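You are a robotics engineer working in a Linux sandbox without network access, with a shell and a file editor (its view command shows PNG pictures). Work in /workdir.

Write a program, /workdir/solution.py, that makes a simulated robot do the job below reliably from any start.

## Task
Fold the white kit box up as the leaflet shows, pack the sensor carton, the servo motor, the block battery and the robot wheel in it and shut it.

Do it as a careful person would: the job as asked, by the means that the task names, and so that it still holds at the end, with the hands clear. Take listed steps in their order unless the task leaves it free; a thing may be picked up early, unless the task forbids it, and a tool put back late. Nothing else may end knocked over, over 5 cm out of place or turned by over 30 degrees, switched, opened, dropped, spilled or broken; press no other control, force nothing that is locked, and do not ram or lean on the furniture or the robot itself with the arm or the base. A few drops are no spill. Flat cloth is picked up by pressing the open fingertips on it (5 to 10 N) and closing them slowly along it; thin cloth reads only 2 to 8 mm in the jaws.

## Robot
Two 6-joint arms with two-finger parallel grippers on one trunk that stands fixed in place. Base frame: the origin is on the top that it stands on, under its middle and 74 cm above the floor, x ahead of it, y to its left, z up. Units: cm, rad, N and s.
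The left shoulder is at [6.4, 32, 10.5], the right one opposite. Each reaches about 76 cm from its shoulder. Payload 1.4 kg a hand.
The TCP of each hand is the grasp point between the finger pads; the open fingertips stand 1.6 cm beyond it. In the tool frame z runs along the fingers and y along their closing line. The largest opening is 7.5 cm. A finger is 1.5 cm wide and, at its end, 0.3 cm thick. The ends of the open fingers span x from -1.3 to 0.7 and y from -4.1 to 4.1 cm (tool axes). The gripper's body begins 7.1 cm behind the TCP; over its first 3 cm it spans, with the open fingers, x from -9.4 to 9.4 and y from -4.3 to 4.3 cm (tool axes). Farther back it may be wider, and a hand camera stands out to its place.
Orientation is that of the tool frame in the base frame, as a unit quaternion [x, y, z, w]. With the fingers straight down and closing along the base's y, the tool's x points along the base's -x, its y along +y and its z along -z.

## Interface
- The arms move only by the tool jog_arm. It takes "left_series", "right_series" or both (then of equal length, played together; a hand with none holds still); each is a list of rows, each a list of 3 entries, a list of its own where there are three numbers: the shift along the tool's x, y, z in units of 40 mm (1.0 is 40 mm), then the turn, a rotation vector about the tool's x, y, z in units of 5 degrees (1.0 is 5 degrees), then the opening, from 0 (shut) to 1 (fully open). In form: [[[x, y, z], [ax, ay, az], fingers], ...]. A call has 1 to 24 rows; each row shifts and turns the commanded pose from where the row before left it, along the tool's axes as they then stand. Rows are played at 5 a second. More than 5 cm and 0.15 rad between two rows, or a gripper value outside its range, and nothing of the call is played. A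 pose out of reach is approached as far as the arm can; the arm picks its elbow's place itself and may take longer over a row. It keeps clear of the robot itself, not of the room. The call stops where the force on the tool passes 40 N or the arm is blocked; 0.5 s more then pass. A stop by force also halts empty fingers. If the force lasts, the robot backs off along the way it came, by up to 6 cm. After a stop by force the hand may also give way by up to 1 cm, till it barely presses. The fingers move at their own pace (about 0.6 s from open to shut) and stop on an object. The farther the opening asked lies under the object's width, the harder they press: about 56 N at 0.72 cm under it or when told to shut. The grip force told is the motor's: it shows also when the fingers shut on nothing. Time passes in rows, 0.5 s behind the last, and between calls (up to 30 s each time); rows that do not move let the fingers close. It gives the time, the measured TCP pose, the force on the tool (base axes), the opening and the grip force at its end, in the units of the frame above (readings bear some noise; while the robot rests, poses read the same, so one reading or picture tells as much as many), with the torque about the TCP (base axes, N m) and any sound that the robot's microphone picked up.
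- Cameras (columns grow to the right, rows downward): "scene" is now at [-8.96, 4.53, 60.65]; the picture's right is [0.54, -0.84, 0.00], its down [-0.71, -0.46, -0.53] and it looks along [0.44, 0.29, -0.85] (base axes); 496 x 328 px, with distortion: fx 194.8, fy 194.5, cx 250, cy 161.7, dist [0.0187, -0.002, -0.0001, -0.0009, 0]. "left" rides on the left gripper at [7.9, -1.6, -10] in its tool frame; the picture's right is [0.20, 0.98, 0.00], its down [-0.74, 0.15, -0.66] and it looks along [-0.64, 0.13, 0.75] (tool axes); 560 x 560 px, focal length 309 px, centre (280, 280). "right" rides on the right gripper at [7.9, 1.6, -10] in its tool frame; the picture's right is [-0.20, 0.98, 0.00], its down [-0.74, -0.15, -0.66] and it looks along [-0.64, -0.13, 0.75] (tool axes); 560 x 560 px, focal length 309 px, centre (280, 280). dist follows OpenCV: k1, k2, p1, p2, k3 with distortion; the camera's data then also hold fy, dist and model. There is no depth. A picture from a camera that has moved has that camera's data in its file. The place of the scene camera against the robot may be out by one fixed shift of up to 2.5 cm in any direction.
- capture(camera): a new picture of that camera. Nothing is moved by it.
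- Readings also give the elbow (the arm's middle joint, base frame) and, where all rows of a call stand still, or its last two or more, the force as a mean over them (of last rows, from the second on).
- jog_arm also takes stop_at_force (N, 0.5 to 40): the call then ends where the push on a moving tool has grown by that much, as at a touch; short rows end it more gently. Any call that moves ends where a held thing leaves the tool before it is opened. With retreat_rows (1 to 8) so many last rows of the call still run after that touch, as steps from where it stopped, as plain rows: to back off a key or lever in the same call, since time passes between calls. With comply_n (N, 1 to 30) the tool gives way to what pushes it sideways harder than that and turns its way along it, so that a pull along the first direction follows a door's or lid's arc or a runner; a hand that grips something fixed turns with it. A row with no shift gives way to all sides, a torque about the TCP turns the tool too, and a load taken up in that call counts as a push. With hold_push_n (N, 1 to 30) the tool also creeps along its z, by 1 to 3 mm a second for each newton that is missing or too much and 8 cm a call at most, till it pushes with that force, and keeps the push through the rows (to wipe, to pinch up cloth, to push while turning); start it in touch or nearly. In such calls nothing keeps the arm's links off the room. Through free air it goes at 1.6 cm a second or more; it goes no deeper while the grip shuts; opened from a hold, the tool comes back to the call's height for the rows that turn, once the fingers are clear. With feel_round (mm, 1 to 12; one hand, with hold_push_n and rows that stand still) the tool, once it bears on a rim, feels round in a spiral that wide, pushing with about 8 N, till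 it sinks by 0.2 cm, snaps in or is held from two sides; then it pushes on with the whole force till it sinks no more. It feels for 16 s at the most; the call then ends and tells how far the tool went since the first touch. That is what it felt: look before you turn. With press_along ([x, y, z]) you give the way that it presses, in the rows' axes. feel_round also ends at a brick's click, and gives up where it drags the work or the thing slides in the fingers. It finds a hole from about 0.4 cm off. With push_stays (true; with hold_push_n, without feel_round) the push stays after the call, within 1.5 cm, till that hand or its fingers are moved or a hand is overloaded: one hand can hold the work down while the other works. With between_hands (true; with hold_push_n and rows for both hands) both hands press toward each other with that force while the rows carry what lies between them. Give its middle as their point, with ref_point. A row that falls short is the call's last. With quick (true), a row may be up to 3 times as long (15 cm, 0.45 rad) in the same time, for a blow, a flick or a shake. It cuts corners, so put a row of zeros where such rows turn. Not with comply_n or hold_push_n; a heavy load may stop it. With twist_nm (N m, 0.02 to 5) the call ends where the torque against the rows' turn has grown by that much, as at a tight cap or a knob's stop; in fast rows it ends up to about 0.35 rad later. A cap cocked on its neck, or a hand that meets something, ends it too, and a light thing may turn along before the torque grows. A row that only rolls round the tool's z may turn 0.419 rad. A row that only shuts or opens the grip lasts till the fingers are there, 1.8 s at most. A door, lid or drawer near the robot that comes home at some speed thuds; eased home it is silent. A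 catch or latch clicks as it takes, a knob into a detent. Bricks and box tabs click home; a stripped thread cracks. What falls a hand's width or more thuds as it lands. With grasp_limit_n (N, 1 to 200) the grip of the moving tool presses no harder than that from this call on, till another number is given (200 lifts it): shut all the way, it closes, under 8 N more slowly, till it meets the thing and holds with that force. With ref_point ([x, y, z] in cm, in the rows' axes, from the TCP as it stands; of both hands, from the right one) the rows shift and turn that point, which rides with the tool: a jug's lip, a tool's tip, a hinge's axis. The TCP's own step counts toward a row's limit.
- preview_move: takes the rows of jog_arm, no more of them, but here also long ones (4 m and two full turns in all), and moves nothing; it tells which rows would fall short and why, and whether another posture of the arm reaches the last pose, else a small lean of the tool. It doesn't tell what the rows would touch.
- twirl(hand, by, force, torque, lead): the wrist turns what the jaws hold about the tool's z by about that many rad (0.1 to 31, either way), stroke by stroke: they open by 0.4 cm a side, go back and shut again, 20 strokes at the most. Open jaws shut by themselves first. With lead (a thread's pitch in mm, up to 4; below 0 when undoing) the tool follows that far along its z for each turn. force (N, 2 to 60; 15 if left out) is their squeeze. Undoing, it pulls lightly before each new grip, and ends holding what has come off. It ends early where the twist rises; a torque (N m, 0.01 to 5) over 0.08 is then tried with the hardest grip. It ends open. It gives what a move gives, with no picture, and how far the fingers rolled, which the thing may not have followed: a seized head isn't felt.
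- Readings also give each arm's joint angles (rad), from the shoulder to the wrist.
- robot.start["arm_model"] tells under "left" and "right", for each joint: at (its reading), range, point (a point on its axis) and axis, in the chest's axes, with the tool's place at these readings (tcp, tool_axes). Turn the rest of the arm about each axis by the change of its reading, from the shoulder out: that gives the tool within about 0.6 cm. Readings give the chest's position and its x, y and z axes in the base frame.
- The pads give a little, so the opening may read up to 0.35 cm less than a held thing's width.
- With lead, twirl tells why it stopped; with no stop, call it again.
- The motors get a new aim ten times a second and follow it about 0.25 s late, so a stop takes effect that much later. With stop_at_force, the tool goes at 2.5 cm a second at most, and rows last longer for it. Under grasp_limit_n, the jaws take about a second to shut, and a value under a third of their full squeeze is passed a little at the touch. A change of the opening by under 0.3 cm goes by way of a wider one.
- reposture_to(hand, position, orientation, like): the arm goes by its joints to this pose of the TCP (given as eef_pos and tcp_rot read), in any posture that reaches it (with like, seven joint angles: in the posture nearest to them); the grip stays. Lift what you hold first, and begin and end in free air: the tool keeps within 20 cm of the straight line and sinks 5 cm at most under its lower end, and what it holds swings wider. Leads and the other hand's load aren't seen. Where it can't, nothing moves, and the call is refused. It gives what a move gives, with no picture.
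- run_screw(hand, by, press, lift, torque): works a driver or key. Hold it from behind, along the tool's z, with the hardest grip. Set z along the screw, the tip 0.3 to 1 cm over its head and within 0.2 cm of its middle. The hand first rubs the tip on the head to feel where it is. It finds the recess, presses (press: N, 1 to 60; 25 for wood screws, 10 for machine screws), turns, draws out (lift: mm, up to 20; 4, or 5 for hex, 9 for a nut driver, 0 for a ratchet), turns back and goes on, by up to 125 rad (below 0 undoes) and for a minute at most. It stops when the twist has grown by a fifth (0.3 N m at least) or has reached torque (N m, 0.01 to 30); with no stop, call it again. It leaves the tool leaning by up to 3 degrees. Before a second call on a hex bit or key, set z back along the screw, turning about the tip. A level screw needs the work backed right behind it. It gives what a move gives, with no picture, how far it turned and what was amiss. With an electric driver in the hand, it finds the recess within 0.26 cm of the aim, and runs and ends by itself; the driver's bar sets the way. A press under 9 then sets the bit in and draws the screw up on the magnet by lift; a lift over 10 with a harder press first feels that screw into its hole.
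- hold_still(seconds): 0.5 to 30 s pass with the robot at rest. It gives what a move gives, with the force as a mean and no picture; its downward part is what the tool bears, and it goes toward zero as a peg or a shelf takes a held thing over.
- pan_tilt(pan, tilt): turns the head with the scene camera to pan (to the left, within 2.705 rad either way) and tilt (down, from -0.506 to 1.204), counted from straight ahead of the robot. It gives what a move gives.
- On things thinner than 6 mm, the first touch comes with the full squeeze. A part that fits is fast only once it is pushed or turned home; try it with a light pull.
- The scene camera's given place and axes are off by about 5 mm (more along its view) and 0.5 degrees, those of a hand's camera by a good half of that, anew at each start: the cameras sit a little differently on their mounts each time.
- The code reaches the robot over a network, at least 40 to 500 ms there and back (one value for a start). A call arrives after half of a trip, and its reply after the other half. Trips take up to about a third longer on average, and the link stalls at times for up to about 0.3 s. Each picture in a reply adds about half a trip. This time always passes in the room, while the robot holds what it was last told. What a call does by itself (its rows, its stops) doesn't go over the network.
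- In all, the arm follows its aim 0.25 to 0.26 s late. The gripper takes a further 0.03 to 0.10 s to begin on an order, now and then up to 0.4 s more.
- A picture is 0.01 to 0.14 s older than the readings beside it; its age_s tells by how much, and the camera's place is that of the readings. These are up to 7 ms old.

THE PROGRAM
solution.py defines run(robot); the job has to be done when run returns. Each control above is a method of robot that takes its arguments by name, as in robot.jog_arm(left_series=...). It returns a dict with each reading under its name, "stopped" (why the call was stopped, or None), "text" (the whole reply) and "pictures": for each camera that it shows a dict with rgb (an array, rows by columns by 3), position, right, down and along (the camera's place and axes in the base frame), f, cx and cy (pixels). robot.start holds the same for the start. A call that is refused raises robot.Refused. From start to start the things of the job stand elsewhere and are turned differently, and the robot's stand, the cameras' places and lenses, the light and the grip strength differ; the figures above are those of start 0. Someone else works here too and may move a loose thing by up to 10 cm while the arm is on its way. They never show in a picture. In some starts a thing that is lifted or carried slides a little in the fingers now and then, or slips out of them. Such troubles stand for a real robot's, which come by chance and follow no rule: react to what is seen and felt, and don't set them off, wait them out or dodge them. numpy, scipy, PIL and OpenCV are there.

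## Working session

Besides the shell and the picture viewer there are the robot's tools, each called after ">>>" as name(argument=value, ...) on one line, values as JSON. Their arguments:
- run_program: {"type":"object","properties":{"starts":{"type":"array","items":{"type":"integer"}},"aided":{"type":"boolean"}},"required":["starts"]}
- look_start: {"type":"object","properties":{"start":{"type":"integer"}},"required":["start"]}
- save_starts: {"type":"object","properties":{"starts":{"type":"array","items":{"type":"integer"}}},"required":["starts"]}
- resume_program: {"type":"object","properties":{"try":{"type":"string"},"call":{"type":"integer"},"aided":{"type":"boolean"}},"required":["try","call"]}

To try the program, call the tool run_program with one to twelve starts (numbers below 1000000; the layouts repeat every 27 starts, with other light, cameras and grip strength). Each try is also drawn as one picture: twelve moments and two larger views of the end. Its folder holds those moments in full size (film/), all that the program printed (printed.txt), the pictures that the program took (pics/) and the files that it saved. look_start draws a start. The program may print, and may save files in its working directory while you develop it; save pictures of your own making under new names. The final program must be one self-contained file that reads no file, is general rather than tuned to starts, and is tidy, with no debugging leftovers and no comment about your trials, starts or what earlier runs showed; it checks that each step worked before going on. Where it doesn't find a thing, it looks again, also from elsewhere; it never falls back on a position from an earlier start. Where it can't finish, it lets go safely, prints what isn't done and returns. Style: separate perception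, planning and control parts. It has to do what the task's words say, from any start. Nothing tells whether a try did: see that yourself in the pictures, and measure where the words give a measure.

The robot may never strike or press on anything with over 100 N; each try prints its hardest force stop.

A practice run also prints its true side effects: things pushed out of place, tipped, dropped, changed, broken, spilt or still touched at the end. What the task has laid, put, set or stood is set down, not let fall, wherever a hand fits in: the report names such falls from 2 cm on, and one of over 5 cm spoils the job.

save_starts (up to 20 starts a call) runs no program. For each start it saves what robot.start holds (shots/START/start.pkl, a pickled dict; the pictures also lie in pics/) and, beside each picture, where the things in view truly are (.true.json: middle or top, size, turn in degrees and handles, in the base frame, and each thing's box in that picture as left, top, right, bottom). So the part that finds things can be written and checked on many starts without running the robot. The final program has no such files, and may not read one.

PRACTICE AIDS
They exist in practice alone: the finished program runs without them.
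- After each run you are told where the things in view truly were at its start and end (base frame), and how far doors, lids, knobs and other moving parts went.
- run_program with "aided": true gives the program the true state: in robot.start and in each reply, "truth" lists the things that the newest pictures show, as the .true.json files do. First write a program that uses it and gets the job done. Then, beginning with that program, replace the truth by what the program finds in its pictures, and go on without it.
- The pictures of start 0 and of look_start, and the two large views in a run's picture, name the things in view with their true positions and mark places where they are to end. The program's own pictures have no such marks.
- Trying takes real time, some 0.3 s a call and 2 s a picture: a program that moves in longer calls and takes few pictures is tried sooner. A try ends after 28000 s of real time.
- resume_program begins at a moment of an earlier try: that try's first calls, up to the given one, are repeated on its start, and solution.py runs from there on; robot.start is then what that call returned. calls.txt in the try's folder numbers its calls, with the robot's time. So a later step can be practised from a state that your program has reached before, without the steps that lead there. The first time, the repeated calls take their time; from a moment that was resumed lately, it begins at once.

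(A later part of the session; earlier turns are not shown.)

View /workdir/view/a.png

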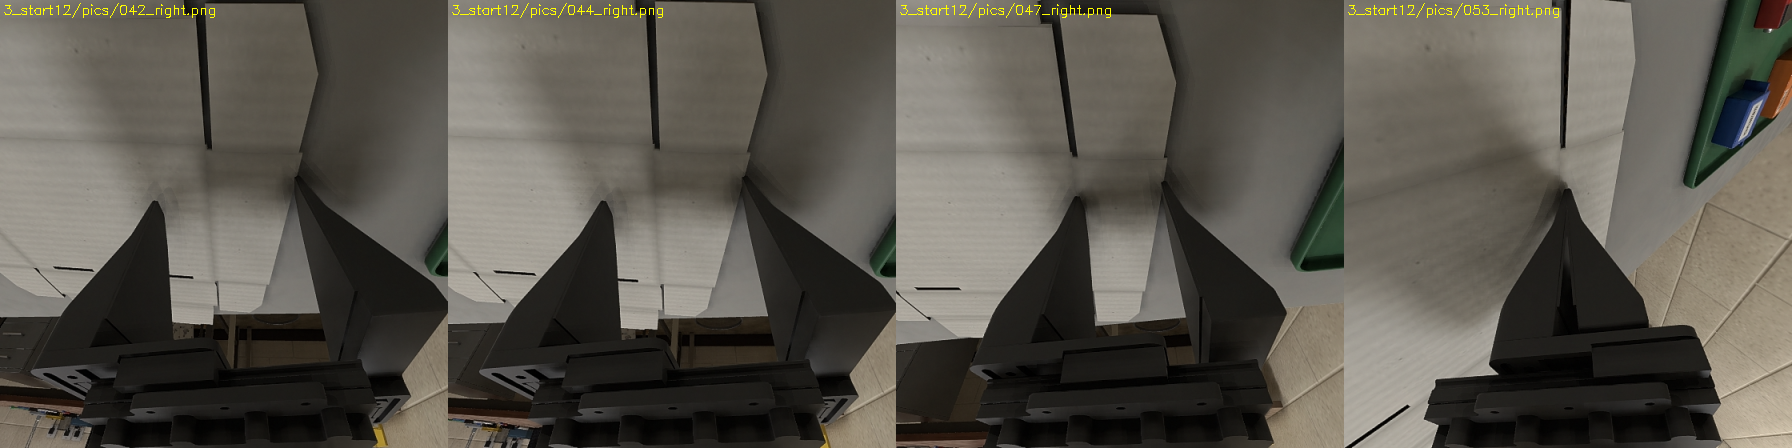

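```bash
cd /workdir; python3 - <<'E'
import pickle
L=pickle.load(open('runs/013_start12/log.pkl','rb'))
for n,k,r in L:
    if any('reach' in x for x in r): print(r['text'][-700:]); print(r['right_joint angles'],r['right_eef_pos'])
E
cat > src/c_plan.py <<'E'


# ======================================================================================================
# Planning
# ======================================================================================================

class Stop:
    """One stop of a hand's path: a point of the tool, its place, the tool's axes and the opening.

    With a force, the arm is aimed so far beyond the place that the point presses with that force.
    """

    def __init__(self, place, axes, opening, point=None, force=(0, 0, 0)):
        self.place, self.axes, self.opening = np.array(place, float), axes, opening
        self.point = fingertip(0, 0) if point is None else point
        self.force = np.array(force, float)

    @property
    def tcp(self):
        return self.place - self.axes @ self.point

    def but(self, **changes):
        return Stop(**{**vars(self), **changes})

    def shifted(self, by):
        return self.but(place=self.place + by)

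    def backed(self, by):
        return self.but(place=self.place - by * self.axes[:, 2], force=np.zeros(3))

    def seen_from(self, origin, heading):
        return self.but(place=origin + heading @ self.place, axes=heading @ self.axes, force=heading @ self.force)


def between(a, b, step=1.0, twist=0.1):
    """Stops along the straight way from a to b, without a."""
    start, w = a.tcp + a.axes @ b.point, to_rotvec(b.axes @ a.axes.T)
    n = int(np.ceil(max(np.linalg.norm(b.place - start) / step, np.linalg.norm(w) / twist,
                        abs(b.opening - a.opening) / 2.5, np.linalg.norm(b.force - a.force) / 5, 1)))
    return [Stop(start + t * (b.place - start), from_rotvec(t * w) @ a.axes, a.opening + t * (b.opening - a.opening),
                 b.point, a.force + t * (b.force - a.force)) for t in np.arange(1, n + 1) / n]


def through(stops, step=1.0, twist=0.1):
    return [stop for a, b in zip(stops, stops[1:]) for stop in between(a, b, step, twist)]


# Balls that fill a finger (from its inner face), the hand and its camera: x, y, z, radius.
FINGER_BALLS = np.array([(0.1, 0.1, 1.1, 0.5), (0, 0.2, -0.7, 0.6), (-1.8, 0.2, -0.8, 0.6),
                         (-0.2, 0.5, -2.8, 0.9), (-2.4, 0.5, -2.8, 0.9), (-4.6, 0.5, -3.1, 0.9)] +
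                        [(x, 1.3, -5.7, 1.5) for x in (-8.1, -5.6, -3.1, -0.6)])
HAND_BALLS = np.array([(x, y, -8.4, 2.0) for x in (-7.5, -4.4, -1.2) for y in (-2.8, 2.8)] +
                      [(-4.4, 0, -11.6, 3.8), (-4.4, 0, -16.6, 3.8), (0.5, 0, -12, 2), (4.2, 0.8, -12, 1.8), (8.3, 1.6, -10.7, 2.4)])
TIP_BALLS, BLADE_BALLS = 6, 12
MAST_RADIUS = 4.5


def arm_balls(hand, q, opening):
    """Centres and radii of balls that fill an arm; the fingertips come first."""
    points, _, p, R = arm_chain(hand, q)
    fingers = np.repeat(FINGER_BALLS, 2, 0)
    balls = np.vstack([fingers, HAND_BALLS * [1, -SIDE[hand], 1, 1]])
    local = np.broadcast_to(balls[:, :3], (*np.shape(opening), len(balls), 3)).copy()
    local[..., :len(fingers), 1] = (fingers[:, 1] + np.asarray(opening)[..., None] / 2) * np.resize([1, -1], len(fingers))
    links = [points[3] + t * (points[2] - points[3]) for t in np.linspace(0, 1, 6)]
    links += [points[2] + t * (points[1] - points[2]) for t in np.linspace(0.2, 1, 5)]
    centres = np.concatenate([p[..., None, :] + local @ np.swapaxes(R, -1, -2), np.stack(links, -2)], -2)
    return centres, np.r_[balls[:, 3], [3.8] * len(links)]


class Solid:
    """A convex body, given by its faces."""

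    def __init__(self, corners):
        self.faces = np.unique(ConvexHull(corners).equations.round(4), axis=0)

    def distance(self, points):
        beyond = points @ self.faces[:, :3].T + self.faces[:, 3]
        return np.maximum(beyond.max(-1), 0.8 * np.linalg.norm(np.maximum(beyond, 0), axis=-1) - 1e3 * (beyond.max(-1) < 0))


def panel_distance(points, placed, names):
    """How far points of the box frame lie from the nearest of these panels."""
    nearest = np.full(points.shape[:-1], np.inf)
    for name in names:
        panel, (R, t) = PANELS[name], placed[name]
        local = (points - t) @ R
        beside = (local[..., :2] @ panel.normals.T - (panel.outline * panel.normals).sum(1)).max(-1)
        nearest = np.minimum(nearest, np.hypot(np.maximum(beside, 0), local[..., 2] - CARD / 2) - CARD / 2)
    return nearest


class Room:
    """What the arms have to keep clear of."""

    def __init__(self, estimate):
        self.estimate, self.solids = estimate, {}

    def fixed_clearance(self, hand, centres, radii, skip=0):
        """Room toward the table, the mast, the arm's own shoulder and the things that stand about."""
        own = len(radii) - 11
        gaps = [(centres[..., skip:, 2] - radii[skip:]).min(-1),
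                (np.linalg.norm(centres[..., :2], axis=-1) - MAST_RADIUS - radii).min(-1),
                (np.linalg.norm(centres[..., :own, None, :] - centres[..., None, -4:, :], axis=-1) - radii[:own, None] - 4.2).min((-1, -2)),
                (np.hypot(np.linalg.norm(centres[..., :own, :2] - shoulder(hand)[:2], axis=-1),
                          np.maximum(centres[..., :own, 2] - 8, 0)) - radii[:own] - 5).min(-1)]
        gaps += [(solid.distance(centres[..., skip:, :]) - radii[skip:]).min(-1) for solid in self.solids.values()]
        return np.min(gaps, 0)

    def box_clearance(self, centres, radii, angles, names=PANELS):
        local = (centres - self.estimate.origin) @ self.estimate.heading
        return (panel_distance(local, fold(angles), names) - radii).min(-1)

    @staticmethod
    def mutual_clearance(a, b):
        squares = (a[0] ** 2).sum(-1)[..., :, None] + (b[0] ** 2).sum(-1)[..., None, :] - 2 * a[0] @ np.swapaxes(b[0], -1, -2)
        return (np.sqrt(np.maximum(squares, 0)) - a[1][:, None] - b[1]).min((-1, -2))

    def clearance(self, hand, q, opening, other):
        balls = arm_balls(hand, q, opening)
        return np.min([self.fixed_clearance(hand, *balls), self.box_clearance(*balls, self.estimate.angles),
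                       self.mutual_clearance(balls, other) - 0.5], 0)

    def route(self, hand, start, goal, opening, other, margin=2.0):
        """Joint angles by way of which an arm gets from start to goal through free air, or None."""
        rng, scale = np.random.default_rng(0), np.array([30, 30, 25, 20, 17, 10])
        ends = self.clearance(hand, np.array([start, goal]), opening, other)

        def free(a, b):
            q = np.linspace(a, b, int(np.linalg.norm((b - a) * scale) / 1.5) + 2)
            needed = np.minimum(margin, np.min([gap - 0.3 + 0.1 * np.linalg.norm((q - end) * scale, axis=1)
                                                for gap, end in zip(ends, (start, goal))], 0))
            return (self.clearance(hand, q, opening, other) >= needed).all()

        if free(start, goal):
            return [goal]
        for count, spread in ((120, 0.3), (400, 0.6)):
            q = start + rng.uniform(-0.1, 1.1, (count, 1)) * (goal - start) + rng.normal(0, spread, (count, 6)) - [0, 0.15, 0.15, 0, 0, 0]
            lifted = [inverse(hand, p + way * d, R)[0] for p, R in (forward(hand, start), forward(hand, goal))
                      for way in (Z, -R[:, 2]) for d in (3, 7)]
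            q = np.clip(np.vstack([lifted, q]), JOINT_MIN + 0.06, JOINT_MAX - 0.06)
            q = np.vstack([start, goal, q[self.clearance(hand, q, opening, other) > margin]])
            lengths = np.linalg.norm((q[:, None] - q) * scale, axis=-1) + 3
            checked = set()
            for _ in range(250):
                cost, before = dijkstra(lengths ** 1.1, indices=0, return_predecessors=True)
                if np.isinf(cost[1]):
                    break
                path = [1]
                while path[-1]:
                    path.append(before[path[-1]])
                for a, b in zip(path, path[1:]):
                    if (a, b) not in checked and not free(q[a], q[b]):
                        lengths[a, b] = lengths[b, a] = 0
                        break
                    checked.add((a, b))
                else:
                    return [q[i] for i in path[-2::-1]]
        return None
E
python3 - <<'E'
s=open('/workdir/src/d_control.py').read()
a=s.index('class Stop:'); b=s.index('class Blocked')
s=s[:a]+s[b:]
s=s.replace("""                if self.reading['stopped']:
                    self.aim[hand] = self.goal[hand] = self.joints(hand)
            if self.reading['stopped']:
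                raise Blocked(self.reading['stopped'])
""","""                short = [value for key, value in self.reading.items() if key.startswith(hand) and 'out of reach' in key]
                if self.reading['stopped'] or short:
                    self.aim[hand] = self.goal[hand] = self.joints(hand)
            if self.reading['stopped']:
                raise Blocked(self.reading['stopped'])
""")
open('/workdir/src/d_control.py','w').write(s)
s=open('/workdir/src/a_geometry.py').read()
s=s.replace("from scipy.spatial.transform","from scipy.sparse.csgraph import dijkstra\nfrom scipy.spatial import ConvexHull\nfrom scipy.spatial.transform")
open('/workdir/src/a_geometry.py','w').write(s)
E
cat > exp/probe.py <<'E'
def main(d):
    rng=np.random.default_rng(0); A=d.arms; out=[]
    def rows(h,q):
        p,R=forward(h,A.aim[h]); p2,R2=forward(h,q)
        return [[((p2-p)@R/4).tolist(),(to_rotvec(R.T@R2)/np.radians(5)).tolist(),1.0]]
    room=Room(d.E); q=rng.uniform([-1,-.9,.9,-.3,.5,-1.9],[2.2,1.2,2.9,1.5,2.6,1.9],(60000,6))
    C={}
    for h in HANDS:
        c,r=arm_balls(h,q,7.5); p,R=forward(h,q); ok=(c[...,2]-r).min(-1)>0; ok&=(R[:,2,2]<-.5)&(p[:,2]<14)&(p[:,0]>0)
        C[h]=(q[ok],c[ok],r,room.fixed_clearance(h,c[ok],r,0),(np.linalg.norm(c[ok][...,:2],axis=-1)-r).min(-1))
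    n=0
    Q,c,r,fc,mc=C['right']
    for i in np.where((mc>1)&(mc<9))[0][:70]:
        t=d.robot.preview_move(right_series=rows('right',Q[i]))['text']; out.append(('mast',Q[i],None,t))
    for i in np.where((mc>12)&(forward('right',Q)[0][:,1]<-12)&(np.linalg.norm(forward('right',Q)[0][:,:2]-[6,-30],axis=1)<17))[0][:50]:
        t=d.robot.preview_move(right_series=rows('right',Q[i]))['text']; out.append(('self',Q[i],None,t))
    QL,cL,_,fL,mL=C['left']
    while n<130:
        i,j=rng.integers(len(Q)),rng.integers(len(QL))
        if mc[i]<12 or mL[j]<12 or fc[i]<0 or fL[j]<0 or abs(c[i,0,1])>12: continue
        g=room.mutual_clearance((c[i],r),(cL[j],r))
        if -3<g<5: n+=1; out.append(('both',Q[i],QL[j],d.robot.preview_move(right_series=rows('right',Q[i]),left_series=rows('left',QL[j]))['text']))
    pickle.dump(out,open('probe.pkl','wb'))
    for k in (0,1,2,75,125,126,127): print(out[k][3][:400])
E
./mk.sh exp/probe.py
```

```text
.59, 1.21, 1.569, -0.003]
left_elbow: [5.62, 29.82, 36.82]
right_eef_pos: [23.43, -26.48, 11.2]
right_tcp_rot: [0.826, 0.408, 0.247, -0.3]
right_ft_force: [0.2, -2.6, -1.4]
right_wrist_torque: [-0.06, 0.0, 0.07]
right_gripper_width: 7.5
right_gripper_force: 0.1
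right_joint angles: [-0.702, -0.236, 0.0, 2.433, 1.379, 0.878, 1.365]
right_elbow: [2.78, -27.48, 36.08]
right hand out of reach, approached as far as the arm can: row 20 (row 20: the arm would meet the robot's body; short by 0.4 cm and 0.105 rad)
right joints allow a turn about the tool's z of: [0.0, -3.84]
chest position: [0.0, -0.01, 10.5]
chest axes: [[1.0, 0.0, 0.0], [0.0, 1.0, 0.0], [0.0, 0.0, 1.0]]
head pan, tilt: [0.016, 1.07]
[-0.702, -0.236, 0.0, 2.433, 1.379, 0.878, 1.365] [23.43, -26.48, 11.2]
```

>>> run_program(starts=[12], aided=true)

```text
start 12: the program ran to its end; ended at 39 s after 250 calls; force stops 0; side effects: none; picture: runs/014_start12/film.png
truly, at the start (base frame, cm): white kit box middle [25.2, -14.5, 0.2], turned 77.0 degrees; sensor carton middle [27.2, 21.4, 1.3], turned 3.0 degrees; white kit box inside top [25.0, -14.5, 0.3], turned 77.0 degrees; servo motor middle [27.0, 12.6, 1.4], turned -6.0 degrees; block battery middle [18.2, 12.7, 1.3], turned 5.0 degrees; robot wheel middle [18.4, 21.3, 1.3], turned -1.0 degrees; white kit box left front ear middle [31.8, -26.8, 0.2], turned to -0.0 degrees (shut 90.0, open 0.0); white kit box inner wall middle [39.2, -17.7, 0.2], turned to -0.0 degrees (shut 90.0, open 0.0); white kit box wall top middle [36.6, -17.1, 0.2], turned to -0.0 degrees (shut 90.0, open 0.0); white kit box front wall middle [34.0, -16.5, 0.2], turned to -0.0 degrees (shut 90.0, open 0.0); white kit box left side middle [22.8, -24.7, 0.2], turned to -0.0 degrees (shut 90.0, open 0.0); kit tray middle [22.7, 17.0, 0.6], turned -1.0 degrees; white kit box right front ear middle [36.5, -6.3, 0.2], turned to -0.0 degrees (shut 90.0, open 0.0); white kit box left back ear middle [14.1, -22.7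, 0.2], turned to 0.0 degrees (shut 90.0, open 0.0); white kit box right side middle [27.5, -4.3, 0.2], turned to -0.0 degrees (shut 90.0, open 0.0); white kit box back wall middle [16.4, -12.5, 0.2], turned to -0.0 degrees (shut 90.0, open 0.0)
truly, at the end (base frame, cm): white kit box middle [25.2, -14.5, 0.2], turned 77.0 degrees; sensor carton middle [27.2, 21.4, 1.3], turned 3.0 degrees; white kit box inside top [25.0, -14.5, 0.3], turned 77.0 degrees; servo motor middle [27.0, 12.6, 1.4], turned -6.0 degrees; block battery middle [18.2, 12.7, 1.3], turned 5.0 degrees; robot wheel middle [18.4, 21.3, 1.3], turned -1.0 degrees; white kit box left front ear middle [31.8, -26.8, 0.2], turned to -0.0 degrees (shut 90.0, open 0.0); white kit box inner wall middle [39.2, -17.7, 0.2], turned to -0.0 degrees (shut 90.0, open 0.0); white kit box wall top middle [36.6, -17.1, 0.2], turned to -0.0 degrees (shut 90.0, open 0.0); white kit box front wall middle [34.0, -16.5, 0.2], turned to -0.0 degrees (shut 90.0, open 0.0); white kit box left side middle [22.8, -24.7, 0.2], turned to -0.0 degrees (shut 90.0, open 0.0); kit tray middle [22.7, 17.0, 0.6], turned -1.0 degrees; white kit box right front ear middle [36.5, -6.3, 0.2], turned to -0.0 degrees (shut 90.0, open 0.0); white kit box left back ear middle [14.1, -22.7, 0.2], turned to 0.0 degrees (shut 90.0, open 0.0); white kit box right side middle [27.5, -4.3, 0.2], turned to -0.0 degrees (shut 90.0, open 0.0); white kit box back wall middle [16.4, -12.5, 0.2], turned to -0.0 degrees (shut 90.0, open 0.0)
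truly, parts that move: white kit box left front ear turns from 90 (shut) to 0 (open) degrees: -0 at the start, -0 to -0 on the way, -0 at the end; white kit box inner wall turns from 90 (shut) to 0 (open) degrees: -0 at the start, -0 to -0 on the way, -0 at the end; white kit box wall top turns from 90 (shut) to 0 (open) degrees: -0 at the start, -0 to -0 on the way, -0 at the end; white kit box front wall turns from 90 (shut) to 0 (open) degrees: -0 at the start, -0 to -0 on the way, -0 at the end; white kit box left side turns from 90 (shut) to 0 (open) degrees: -0 at the start, -0 to -0 on the way, -0 at the end; white kit box right front ear turns from 90 (shut) to 0 (open) degrees: -0 at the start, -0 to -0 on the way, -0 at the end; white kit box left back ear turns from 90 (shut) to 0 (open) degrees: 0 at the start, 0 to 0 on the way, 0 at the end; white kit box right side turns from 90 (shut) to 0 (open) degrees: -0 at the start, -0 to -0 on the way, -0 at the end
....................................................................................................................................................................................................................................................................................................................................................................................................................................................................................................................................................................................................................................................................................................................................................................................................................................................................................................................................................................................................................................................................................................................................................................................................................................................................................................................................................................................................................................................................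...............................................................................................................................................................................................................................................................................................................................................................................................................................................................................................................................................................................................................................................................................................................................................................................................................................................................................................................................................................................................................................................................................................................................
```

```bash
cd /workdir; sed -i "s/print('.' \* 2500)/print('. ' * 0)/" dev/harness.py; grep -v '^\.\.\.\.' runs/014_start12/printed.txt | cut -c1-300; cat > tools/src.py <<'E'
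import glob,pickle,sys,time
sys.path.insert(0,'/workdir/tools'); from mont import mont
exec(''.join(open(f).read() for f in sorted(glob.glob('/workdir/src/[a-d]_*.py'))+['/workdir/dev/harness.py']))
E
cat > /tmp/a.py <<'E'
exec(open('tools/src.py').read())
import re
O=pickle.load(open('runs/014_start12/probe.pkl','rb')); room=Room(Estimate())
for kind in ('mast','self','both'):
    rows=[]
    for k,q,ql,t in O:
        if k!=kind: continue
        c,r=arm_balls('right',q,7.5); bad='would meet' in t
        if kind=='mast': g=np.linalg.norm(c[:,:2],axis=1)-r; rows.append((g.min(),bad,g.argmin(),c[g.argmin(),2]))
        if kind=='self':
            own=len(r)-11; g=np.linalg.norm(c[:own,None]-c[-5:],axis=-1)-r[:own,None]-3.8; g2=np.hypot(np.linalg.norm(c[:own,:2]-[6,-30],axis=1),np.maximum(c[:own,2]-8,0))-r[:own]-5
            rows.append((min(g.min(),g2.min()),bad,g.min(1).argmin() if g.min()<g2.min() else 100+g2.argmin(),np.degrees(q[2])))
        if kind=='both':
            cl,_=arm_balls('left',ql,7.5); g=np.linalg.norm(c[:,None]-cl,axis=-1)-r-r[:,None]; rows.append((g.min(),bad,*np.unravel_index(g.argmin(),g.shape)))
    print(kind,' '.join('%.1f%s(%d,%d)'%(a,'X' if b else '',c,d) for a,b,c,d in sorted(rows) if b or kind!='both' or a<0))
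c,r=arm_balls('right',np.array([-0.702,-0.236,2.433,1.379,0.878,1.365]),7.5); print(room.fixed_clearance('right',c,r),c[30])
E
python3 /tmp/a.py
```

```text
every row is in reach
every row is in reach
every row is in reach
right hand would fall short: row 1 (row 1: the arm would meet the robot's body; short by 15.2 cm and 0.559 rad; no clear posture reaches the last pose from here)
every row is in reach
left hand would fall short: row 1 (row 1: the arm would meet the other arm; short by 4.6 cm and 0.192 rad; another posture of the arm reaches the last pose)
right hand would fall short: row 1 (row 1: the arm would meet the other arm; short by 4.2 cm and 0.314 rad; another posture of the arm reaches the last pose)
every row is in reach
mast 1.2(30,15) 1.3X(14,9) 1.4X(13,8) 1.5X(12,13) 2.2(20,7) 2.5X(33,33) 2.6X(34,25) 2.8X(21,21) 2.9(12,16) 3.0(13,10) 3.2(12,10) 3.2(30,15) 3.3(34,26) 3.4(30,16) 3.4(30,15) 3.5(31,26) 3.6(18,14) 3.9X(34,27) 4.1(30,14) 4.2(30,15) 4.4(31,26) 4.5(30,17) 4.6(31,19) 4.8(30,11) 4.9X(30,14) 5.0(30,23) 5.0(27,23) 5.2(30,16) 5.2(12,8) 5.6X(31,23) 5.7(18,15) 5.8(0,6) 5.8(1,9) 5.8(13,19) 5.8(31,26) 5.9X(31,16) 5.9(13,10) 6.0(30,23) 6.1(34,26) 6.1(27,20) 6.1X(31,18) 6.2(0,14) 6.4(31,19) 6.4(20,17) 6.5X(13,16) 6.5(27,25) 6.6(31,21) 6.6(31,25) 6.6(30,18) 6.7(32,33) 6.8(27,15) 6.8X(12,12) 6.8(27,21) 6.9(12,14) 7.2X(34,28) 7.4(31,26) 7.4(31,26) 7.6(12,14) 7.7X(31,19) 7.7(30,13) 7.7(30,15) 7.7(12,9) 7.9(30,17) 8.1X(31,20) 8.2(31,33) 8.3(13,17) 8.5X(0,5) 8.6(32,30) 8.7(16,16) 8.8(34,30)
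self -5.1X(107,149) -4.8X(104,154) -4.2X(26,165) -4.2X(30,145) -4.1X(30,144) -4.1X(100,140) -3.8X(115,158) -3.7X(29,159) -3.1X(29,154) -2.8X(118,155) -2.7X(125,162) -2.5X(30,146) -2.3X(100,147) -2.3X(130,151) -2.3X(101,147) -2.1X(100,148) -1.9X(112,162) -1.6X(28,158) -1.5X(16,145) -1.5X(30,150) -1.4X(30,138) -1.1X(101,142) -1.1X(8,139) -1.1X(16,143) -1.0X(30,136) -1.0X(30,134) -0.9X(30,146) -0.8X(30,147) -0.7X(18,144) -0.6X(13,146) -0.2X(7,138) -0.2X(13,142) 0.4X(6,136) 0.6(17,143) 0.7X(118,160) 1.2X(19,150) 1.3(30,138) 1.6(13,138) 1.9(19,153) 1.9(19,139) 2.1(17,134) 2.8(19,146) 2.8(30,129) 3.0(6,133) 3.1(18,135) 3.5(18,131) 3.7X(19,133) 4.2(17,136) 4.9(30,117) 6.3(19,130)
both -3.0(15,30) -2.9X(26,13) -2.9X(27,26) -2.8(32,31) -2.8(30,13) -2.7X(26,26) -2.7X(27,30) -2.4X(15,20) -2.4X(11,26) -2.4X(30,26) -2.3X(30,20) -2.3X(24,19) -2.3X(30,27) -2.3X(27,22) -2.3X(28,24) -2.2(31,21) -2.1(14,29) -2.1X(30,15) -2.1X(31,32) -2.0X(20,28) -1.9(17,29) -1.9X(26,5) -1.8X(30,20) -1.8(13,30) -1.8X(28,13) -1.7(9,15) -1.7X(8,20) -1.6X(21,29) -1.5(18,6) -1.4X(18,24) -1.4X(20,11) -1.4(30,15) -1.4(30,20) -1.3X(4,30) -1.3X(21,27) -1.2(22,5) -1.2X(14,21) -1.2X(31,32) -1.1(9,13) -1.0X(26,30) -1.0X(33,26) -0.9X(19,17) -0.8X(27,21) -0.8(2,9) -0.5X(4,28) -0.5X(30,20) -0.4(30,25) -0.4(4,29) -0.3X(13,18) -0.2(16,1) -0.2X(30,27) -0.2X(7,12) -0.1(16,30) 0.1X(34,27) 0.1X(21,27) 0.4X(32,31) 0.5X(7,25) 0.5X(21,13) 0.6X(27,31) 0.8X(27,31) 0.9X(30,12) 1.0X(13,31) 1.3X(13,20) 1.4X(27,27) 1.4X(20,12) 1.6X(27,34) 2.0X(0,21) 2.2X(27,30) 2.3X(35,31) 2.6X(12,12) 3.0X(1,29) 3.3X(12,20) 4.6X(30,29)
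0.82054848357516 [ 27.5  -30.37  23.64]
```

```bash
cd /workdir; cat > /tmp/a.py <<'E'
exec(open('tools/src.py').read())
c,r=arm_balls('right',np.array([-0.702,-0.236,2.433,1.379,0.878,1.365]),7.5); own=len(r)-11
g=np.linalg.norm(c[:own,None]-c[own:],axis=-1)-r[:own,None]-3.8; print(g.min(0),g.argmin(0)); print(c[own:]); print(c[:own][np.argsort(np.linalg.norm(c[:own,:2]-[6,-30],axis=1))[:3]])
L=pickle.load(open('runs/013_start12/log.pkl','rb'))
aim={h:(np.array(L[0][2][h+'_eef_pos']),Rotation.from_quat(L[0][2][h+'_tcp_rot']).as_matrix()) for h in HANDS}
for i,(n,k,r) in enumerate(L[:42]):
    if n=='jog_arm' and 'right_series' in k:
        p,R=aim['right']
        for a,b,g in k['right_series']: p=p+R@np.array(a)*4; R=R@from_rotvec(np.radians(5)*np.array(b))
        aim['right']=p,R; print(i,len(k['right_series']),inverse('right',p,R)[0],np.delete(r['right_joint angles'],2))
E
python3 /tmp/a.py
```

```text
[-0.18  1.17  4.63  8.93 13.56 18.35 14.41 11.12  7.12  3.35  1.22] [27 27 27 27 27 27 27 17 15 13 13]
[[ 20.66 -42.4   26.67]
 [ 17.09 -39.38  28.57]
 [ 13.52 -36.36  30.47]
 [  9.95 -33.34  32.37]
 [  6.38 -30.32  34.27]
 [  2.81 -27.31  36.17]
 [  3.76 -28.1   31.03]
 [  4.7  -28.9   25.9 ]
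 [  5.64 -29.7   20.77]
 [  6.58 -30.49  15.63]
 [  7.53 -31.29  10.5 ]]
[[ 13.92 -32.24  11.4 ]
 [ 15.28 -30.93  13.03]
 [ 16.64 -29.62  14.66]]
1 4 [-0.2  -0.11  1.61  1.19  1.58 -0.01] [-0.2  -0.1   1.6   1.2   1.57 -0.  ]
15 14 [-0.23  0.17  2.06  1.37  0.74 -1.51] [-0.22  0.17  2.06  1.35  0.75 -1.5 ]
17 18 [ 1.49 -0.05  2.15  1.29  2.38 -0.21] [ 1.49 -0.05  2.15  1.3   2.37 -0.21]
19 13 [0.45 0.01 1.86 1.13 1.28 0.01] [ 0.45  0.    1.86  1.15  1.3  -0.01]
21 21 [-0.81 -0.26  2.5   1.4   0.83  1.5 ] [-0.7  -0.24  2.43  1.38  0.88  1.36]
23 8 [ 0.01 -0.39  2.2   1.22  1.22  1.67] [ 0.14 -0.45  2.24  1.2   1.29  1.57]
25 7 [0.61 0.21 1.78 1.4  1.9  1.89] [0.78 0.14 1.88 1.33 2.02 1.89]
28 8 [0.76 0.36 1.67 1.13 1.58 1.01] [0.94 0.3  1.8  1.07 1.72 1.  ]
29 4 [0.77 0.4  1.78 1.01 1.59 1.02] [0.93 0.32 1.85 0.99 1.71 0.98]
30 1 [0.75 0.4  1.75 1.03 1.58 1.03] [0.93 0.33 1.84 1.   1.7  0.99]
31 1 [0.75 0.4  1.75 1.03 1.58 1.03] [0.93 0.33 1.84 1.   1.7  0.99]
32 1 [0.75 0.4  1.75 1.03 1.58 1.03] [0.93 0.33 1.84 1.   1.7  0.99]
34 5 [0.76 0.47 1.83 0.9  1.62 1.03] [0.91 0.34 1.86 0.98 1.68 0.96]
36 7 [0.75 0.45 1.84 0.89 1.63 1.02] [0.91 0.32 1.88 0.91 1.64 0.95]
38 3 [0.72 0.35 1.95 0.8  1.56 0.97] [0.88 0.24 1.98 0.82 1.61 0.92]
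39 5 [0.65 0.23 2.12 0.68 1.48 0.91] [0.81 0.12 2.14 0.67 1.5  0.85]
40 7 [0.55 0.08 2.34 0.51 1.34 0.83] [0.69 0.01 2.34 0.43 1.3  0.78]
41 7 [ 0.42 -0.01  2.56  0.28  1.16  0.78] [ 0.53 -0.07  2.53  0.17  1.07  0.69]
```

```bash
cd /workdir; python3 - <<'E'
s=open('src/c_plan.py').read()
s=s.replace("MAST_RADIUS = 4.5","MAST_RADIUS = 3.7").replace("- radii[:own, None] - 4.2).min","- radii[:own, None] - [4, 4, 4.5, 5.5]).min").replace("- radii[:own] - 5).min(-1)]","- radii[:own] - 5.5).min(-1)]")
open('src/c_plan.py','w').write(s)
s=open('src/d_control.py').read()
s=s.replace("""            for hand, path in part.items():
                self.aim[hand], self.opening[hand] = path[-1]
                short = [value for key, value in self.reading.items() if key.startswith(hand) and 'out of reach' in key]
                if self.reading['stopped'] or short:
                    self.aim[hand] = self.goal[hand] = self.joints(hand)
            if self.reading['stopped']:
                raise Blocked(self.reading['stopped'])
""","""            trouble = None
            for hand, path in part.items():
                self.aim[hand], self.opening[hand] = path[-1]
                short = [key for key in self.reading if key.startswith(hand) and 'out of reach' in key]
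                if self.reading['stopped'] or short:
                    self.aim[hand] = self.goal[hand] = self.joints(hand)
                    trouble = self.reading['stopped'] or short[0]
            if trouble:
                raise Blocked(trouble)
""")
open('src/d_control.py','w').write(s)
s=open('dev/harness.py').read()
s=s.replace("self.truth = {}\n","self.room = Room(self.E)\n",1)
s=s.replace("""        elif sim: self.look('left')
""","""        if 'solids' in self.mem: pass
        elif not sim:
            self.mem['solids'] = {}
            for n, t in self.things().items():
                if n in ('kit tray', 'kit box leaflet'):
                    a, b = t['size'][:2]; R = turn(Z, np.radians(t['yaw'])); c = np.array([*t['centre'][:2], 0])
                    self.mem['solids'][n] = [c + R @ [i * a / 2, j * b / 2 * (1 if z == 0 or n == 'kit tray' else .1), z] for i in (1, -1) for j in (1, -1) for z in (0, 2.4 if n == 'kit tray' else 26.5)]
        self.room.solids = {n: Solid(c) for n, c in self.mem.get('solids', {}).items()}
        if RESUME: pass
        elif sim: self.look('left')
""")
a=s.index("    def fly("); b=s.index("    def say(")
s=s[:a]+"""    def balls(self, hand): return arm_balls(hand, self.arms.joints(hand), self.arms.width(hand))
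    def goto(self, hand, q, opening):
        way = self.room.route(hand, self.arms.goal[hand], q, max(opening, self.arms.width(hand)), self.balls(OTHER[hand]))
        if way is None: raise Blocked('no route for ' + hand)
        self.arms.travel(hand, way, opening); self.mem[hand + 'F'] = np.zeros(3)
    def fly(self, hand, stop):
        self.check(hand, [stop]); s = self.base(stop); self.goto(hand, self.E.joints_for(hand, s.tcp, s.axes), stop.opening)
    def park(self, hand):
        q = np.array([-.1, -.1, 1.6, 1.2, 1.57, 0])
        if np.abs(q - self.arms.goal[hand]).max() > .01: self.goto(hand, q, 7.5)
    def rate(self, hand, stops, other=None, angles=None):
        S = [self.base(s) for s in stops]; q, m = inverse(hand, np.array([s.tcp for s in S]), np.array([s.axes for s in S]))
        b = arm_balls(hand, q, np.array([s.opening for s in S])); k = BLADE_BALLS
        g = [m.min() * 10, self.room.fixed_clearance(hand, *b, k).min(), self.room.box_clearance(b[0][:, k:], b[1][k:], angles or self.E.angles).min() + .5]
        if other is not None: g.append(self.room.mutual_clearance(b, other).min() - .5)
        return min(g), b
""" +s[b:]
a=s.index("    def orient("); b=s.index("    def calibrate(")
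s=s[:a]+s[b:]
s=s.replace("q, eye = q[ok][:150], eye[ok][:150];","q, eye = q[ok][:400], eye[ok][:400]; ok = self.room.clearance(hand, q, 7.5, self.balls(OTHER[hand])) > 3; q, eye = q[ok][:150], eye[ok][:150];")
s=s.replace("self.arms.travel(hand, [a], 7.5); self.look","self.goto(hand, a, 7.5); self.look")
s=s.replace("ok = (p[:, 2] > 6) & (p[:, 2] < 14) & (R[:, 2, 2] < -.6) & (p[:, 0] > 14) & (p[:, 0] < 36) & (eye[:, 0] > 12)","ok = (p[:, 2] > 6) & (p[:, 2] < 14) & (R[:, 2, 2] < -.6) & (p[:, 0] > 8) & (p[:, 0] < 38)")
open('dev/harness.py','w').write(s)
s=open('exp/p1.py').read()
s=s.replace("key=lambda f:min(inverse(h,s.tcp,s.axes)[1] for s in map(d.base,[mk(f)(0,7.5),mk(f)(35,5)]))","key=lambda f:d.rate(h,[mk(f)(0,7.5),mk(f)(35,5)])[0]")
open('exp/p1.py','w').write(s)
E
python3 mim/go.py exp/p1.py | tail -3; ./mk.sh exp/p1.py
cat > last.sh <<'E'
#!/bin/bash
n=$(ls -d runs/* | tail -1 | cut -c6-8); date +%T
for d in runs/${n}_*; do echo $d; grep -v '^\.\.\.\.' $d/printed.txt | grep -v "${G:-^  look . True}" | tail -${T:-60} | cut -c1-${W:-190}; done
E
```

```text
th45      t31 r tip [-0.01 -6.44  0.4 ] F [  1.  -2. -14.] w 2.67 S+=22 fe+=-1 be+=-1 S-=22 box [ 0.01  0.31 -0.  ] 0
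th65      t33 r tip [ 0.   -6.46  0.44] F [  2.  -1. -10.] w -0.08 S+=22 fe+=-1 be+=-1 S-=22 fe-=-1 box [ 0.01  0.31 -0.  ] 0
free      t37 r tip [ -0.01 -10.32   8.24] F [0. 0. 1.] w 7.50 S+=22 fe+=-1 be+=-1 S-=22 fe-=-1 box [-0.06  0.21 -0.  ] 0
```

>>> run_program(starts=[6], aided=true)

```text
start 6: the program ran to its end; ended at 95 s after 59 calls; force stops 0; side effects: none; picture: runs/015_start6/film.png
truly, at the start (base frame, cm): white kit box middle [25.6, -11.7, 0.2], turned 101.0 degrees; sensor carton middle [29.9, 18.9, 1.3], turned -109.0 degrees; white kit box inside top [25.5, -11.7, 0.3], turned 101.0 degrees; servo motor middle [21.8, 22.3, 1.4], turned -118.0 degrees; block battery middle [25.2, 30.4, 1.3], turned -107.0 degrees; robot wheel middle [33.1, 27.1, 1.3], turned -113.0 degrees; white kit box left front ear middle [36.8, -20.2, 0.2], turned to -0.0 degrees (shut 90.0, open 0.0); kit tray middle [27.5, 24.6, 0.6], turned -113.0 degrees; white kit box left side middle [27.7, -22.0, 0.2], turned to -0.0 degrees (shut 90.0, open 0.0); white kit box front wall middle [34.5, -9.9, 0.2], turned to -0.0 degrees (shut 90.0, open 0.0); white kit box wall top middle [37.1, -9.4, 0.2], turned to -0.0 degrees (shut 90.0, open 0.0); white kit box inner wall middle [39.7, -8.9, 0.2], turned to 0.0 degrees (shut 90.0, open 0.0); white kit box left back ear middle [18.9, -23.8, 0.2], turned to 0.0 degrees (shut 90.0, open 0.0); white kit box back wall middle [16.8, -13.5, 0.2], turned to -0.0 degrees (shut 90.0, open 0.0); white kit box right front ear middle [32.6, 0.4, 0.2], turned to -0.0 degrees (shut 90.0, open 0.0); white kit box left lid wing middle [10.1, -24.5, 0.2], turned to 0.0 degrees (shut 90.0, open 0.0)
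truly, at the end (base frame, cm): white kit box middle [26.2, -12.8, 0.2], turned 101.0 degrees; sensor carton middle [29.9, 18.9, 1.3], turned -109.0 degrees; white kit box inside top [26.0, -12.8, 0.3], turned 101.0 degrees; servo motor middle [21.8, 22.3, 1.4], turned -118.0 degrees; block battery middle [25.2, 30.4, 1.3], turned -107.0 degrees; robot wheel middle [33.1, 27.1, 1.3], turned -113.0 degrees; white kit box left side middle [28.2, -23.1, 0.2], turned to 0.4 degrees (shut 90.0, open 0.0); white kit box left back ear middle [19.4, -24.8, 0.2], turned to 0.3 degrees (shut 90.0, open 0.0); white kit box left front ear middle [37.3, -21.3, 0.2], turned to 0.3 degrees (shut 90.0, open 0.0); white kit box front wall middle [35.1, -11.1, 0.2], turned to 0.1 degrees (shut 90.0, open 0.0); white kit box back wall middle [17.3, -14.5, 0.2], turned to -0.0 degrees (shut 90.0, open 0.0); white kit box wall top middle [37.7, -10.6, 0.2], turned to -0.0 degrees (shut 90.0, open 0.0); white kit box inner wall middle [40.3, -10.1, 0.2], turned to 0.0 degrees (shut 90.0, open 0.0); white kit box left lid wing middle [10.5, -25.5, 0.2], turned to 0.1 degrees (shut 90.0, open 0.0); white kit box right side middle [24.2, -2.5, 0.3], turned to 4.2 degrees (shut 90.0, open 0.0); white kit box lid middle [9.0, -16.1, 0.2], turned to 0.0 degrees (shut 90.0, open 0.0)
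truly, parts that move: white kit box left front ear turns from 90 (shut) to 0 (open) degrees: -0 at the start, -0 to 0.3 on the way, 0.3 at the end; white kit box left side turns from 90 (shut) to 0 (open) degrees: -0 at the start, -0 to 0.4 on the way, 0.4 at the end; white kit box front wall turns from 90 (shut) to 0 (open) degrees: -0 at the start, -0 to 0.2 on the way, 0.1 at the end; white kit box wall top turns from 90 (shut) to 0 (open) degrees: -0 at the start, -0 to -0 on the way, -0 at the end; white kit box inner wall turns from 90 (shut) to 0 (open) degrees: 0 at the start, 0 to 0 on the way, 0 at the end; white kit box left back ear turns from 90 (shut) to 0 (open) degrees: 0 at the start, 0 to 0.3 on the way, 0.3 at the end; white kit box back wall turns from 90 (shut) to 0 (open) degrees: -0 at the start, -0 to 0.1 on the way, -0 at the end; white kit box right front ear turns from 90 (shut) to 0 (open) degrees: -0 at the start, -0 to -0 on the way, 0 at the end
2, -0.23,  0.51]))
seat [-0.04 -0.17  0.2 ]
  look r True (170, 172, array([-0.06, -0.05, -0.07]), array([-0.22,  0.1 , -0.23]))
down      t58 r tip [-0.05  5.79  0.26] F [ -0.  -1. -21.] w 7.49  box [25.6, -11.7, 0.2] 101.0 t0
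          t58 r tip [-0.02 13.27 -0.07] F [ -0.   4. -18.] w 7.49  box [25.6, -11.7, 0.2] 101.0 t0
  look r True (165, 167, array([-0.07, -0.  ,  0.08]), array([-0.06,  0.11, -0.04]))
pinch     t61 r tip [-0.    6.14  0.29] F [  1.  -2. -18.] w 6.77 S+=1 box [25.6, -11.7, 0.2] 101.0 t0
  look r True (152, 158, array([-0.12,  0.06,  0.04]), array([-0.05,  0.18,  0.1 ]))
th10      t62 r tip [-0.02  6.12  0.32] F [  0.   0. -17.] w 6.73 S+=11 box [25.6, -11.7, 0.2] 101.0 t0
th25      t65 r tip [-0.02  6.28  0.31] F [  0.   1. -16.] w 4.92 S+=4 box [25.7, -11.5, 0.2] 102.0 t0
th45      t67 r tip [0.02 6.8  0.33] F [ -0.   2. -12.] w 1.48 S+=4 box [25.7, -11.0, 0.2] 102.0 t0
th65      t69 r tip [0.06 6.95 0.28] F [-0. -2. -8.] w 0.02 S+=4 box [25.6, -10.6, 0.2] 102.0 t0
  look r True (40, 63, array([ 0.02, -0.16, -0.16]), array([-0.28,  0.23, -0.19]))
free      t73 r tip [-0.1   9.99  8.04] F [ 0. -1.  1.] w 7.51 S+=4 box [25.8, -11.6, 0.2] 102.0 t0
  look r True (152, 155, array([-0.11,  0.03,  0.02]), array([-0.04,  0.06, -0.94]))
  look r True (118, 121, array([ 0.02,  0.  , -0.02]), array([0.07, 0.05, 0.42]))
down      t81 r tip [ 0.04 -6.08  0.21] F [  0.   2. -17.] w 7.42 S+=4 box [25.8, -11.6, 0.2] 102.0 t0
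          t81 r tip [ -0.01 -13.49   0.03] F [ -0.  -5. -20.] w 7.42 S+=4 box [25.8, -11.6, 0.2] 102.0 t0
  look r True (111, 115, array([0.01, 0.11, 0.04]), array([ 0.15, -0.02,  0.21]))
pinch     t84 r tip [ 0.03 -6.19  0.18] F [ -0.   3. -19.] w 6.95 S+=4 box [25.8, -11.8, 0.2] 102.0 t0
  look r True (101, 105, array([0.01, 0.14, 0.04]), array([ 0.19, -0.04,  0.03]))
th10      t85 r tip [ 0.07 -6.29  0.22] F [ -0.  -1. -17.] w 5.82 S+=4 box [25.9, -11.9, 0.2] 102.0 t0
th25      t87 r tip [ 0.15 -6.77  0.27] F [  0.  -3. -15.] w 3.39 S+=4 box [26.0, -12.2, 0.2] 102.0 t0
th45      t89 r tip [ 0.26 -7.48  0.36] F [  1.  -2. -10.] w 0.00 S+=4 box [26.3, -13.0, 0.2] 101.0 t0
th65      t91 r tip [ 0.21 -7.18  0.34] F [ 1.  1. -8.] w 0.00 S+=4 box [26.3, -13.0, 0.2] 101.0 t0
  look r True (47, 58, array([-0.01,  0.19, -0.2 ]), array([0.31, 0.25, 0.12]))
free      t95 r tip [ -0.   -10.07   8.19] F [0. 1. 2.] w 7.50 S+=4 box [26.2, -12.8, 0.2] 101.0 t0
  look r True (72, 75, array([-0.05,  1.08, -0.04]), array([0.09, 0.03, 0.8 ]))
```

```bash
cd /workdir; ls; ls src dev exp mim tools; wc -l src/*.py dev/*.py mim/*.py; ls runs
```

```text
__pycache__
dev
exp
last.sh
mim
mk.sh
pics
runs
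shots
solution.py
src
start0
tools
view
dev:
ctl.py
harness.py
kin.py

exp:
e1.py
e2.py
e3.py
e4.py
e5.py
e6.py
p1.py
probe.py

mim:
go.py
sim.py

src:
a_geometry.py
b_track.py
c_plan.py
d_control.py

tools:
ba.py
fits.pkl
logs.py
mont.py
rect.py
resume.py
src.py
  186 src/a_geometry.py
  327 src/b_track.py
  159 src/c_plan.py
  114 src/d_control.py
  124 dev/ctl.py
  117 dev/harness.py
   59 dev/kin.py
   10 mim/go.py
  165 mim/sim.py
 1261 total
003_start11
004_start20
005_start20
006_start20
007_start20
008_start20
009_start20
010_start20
011_start20
012_start12
012_start20
012_start6
013_start12
013_start20
013_start6
014_start12
015_start6
```

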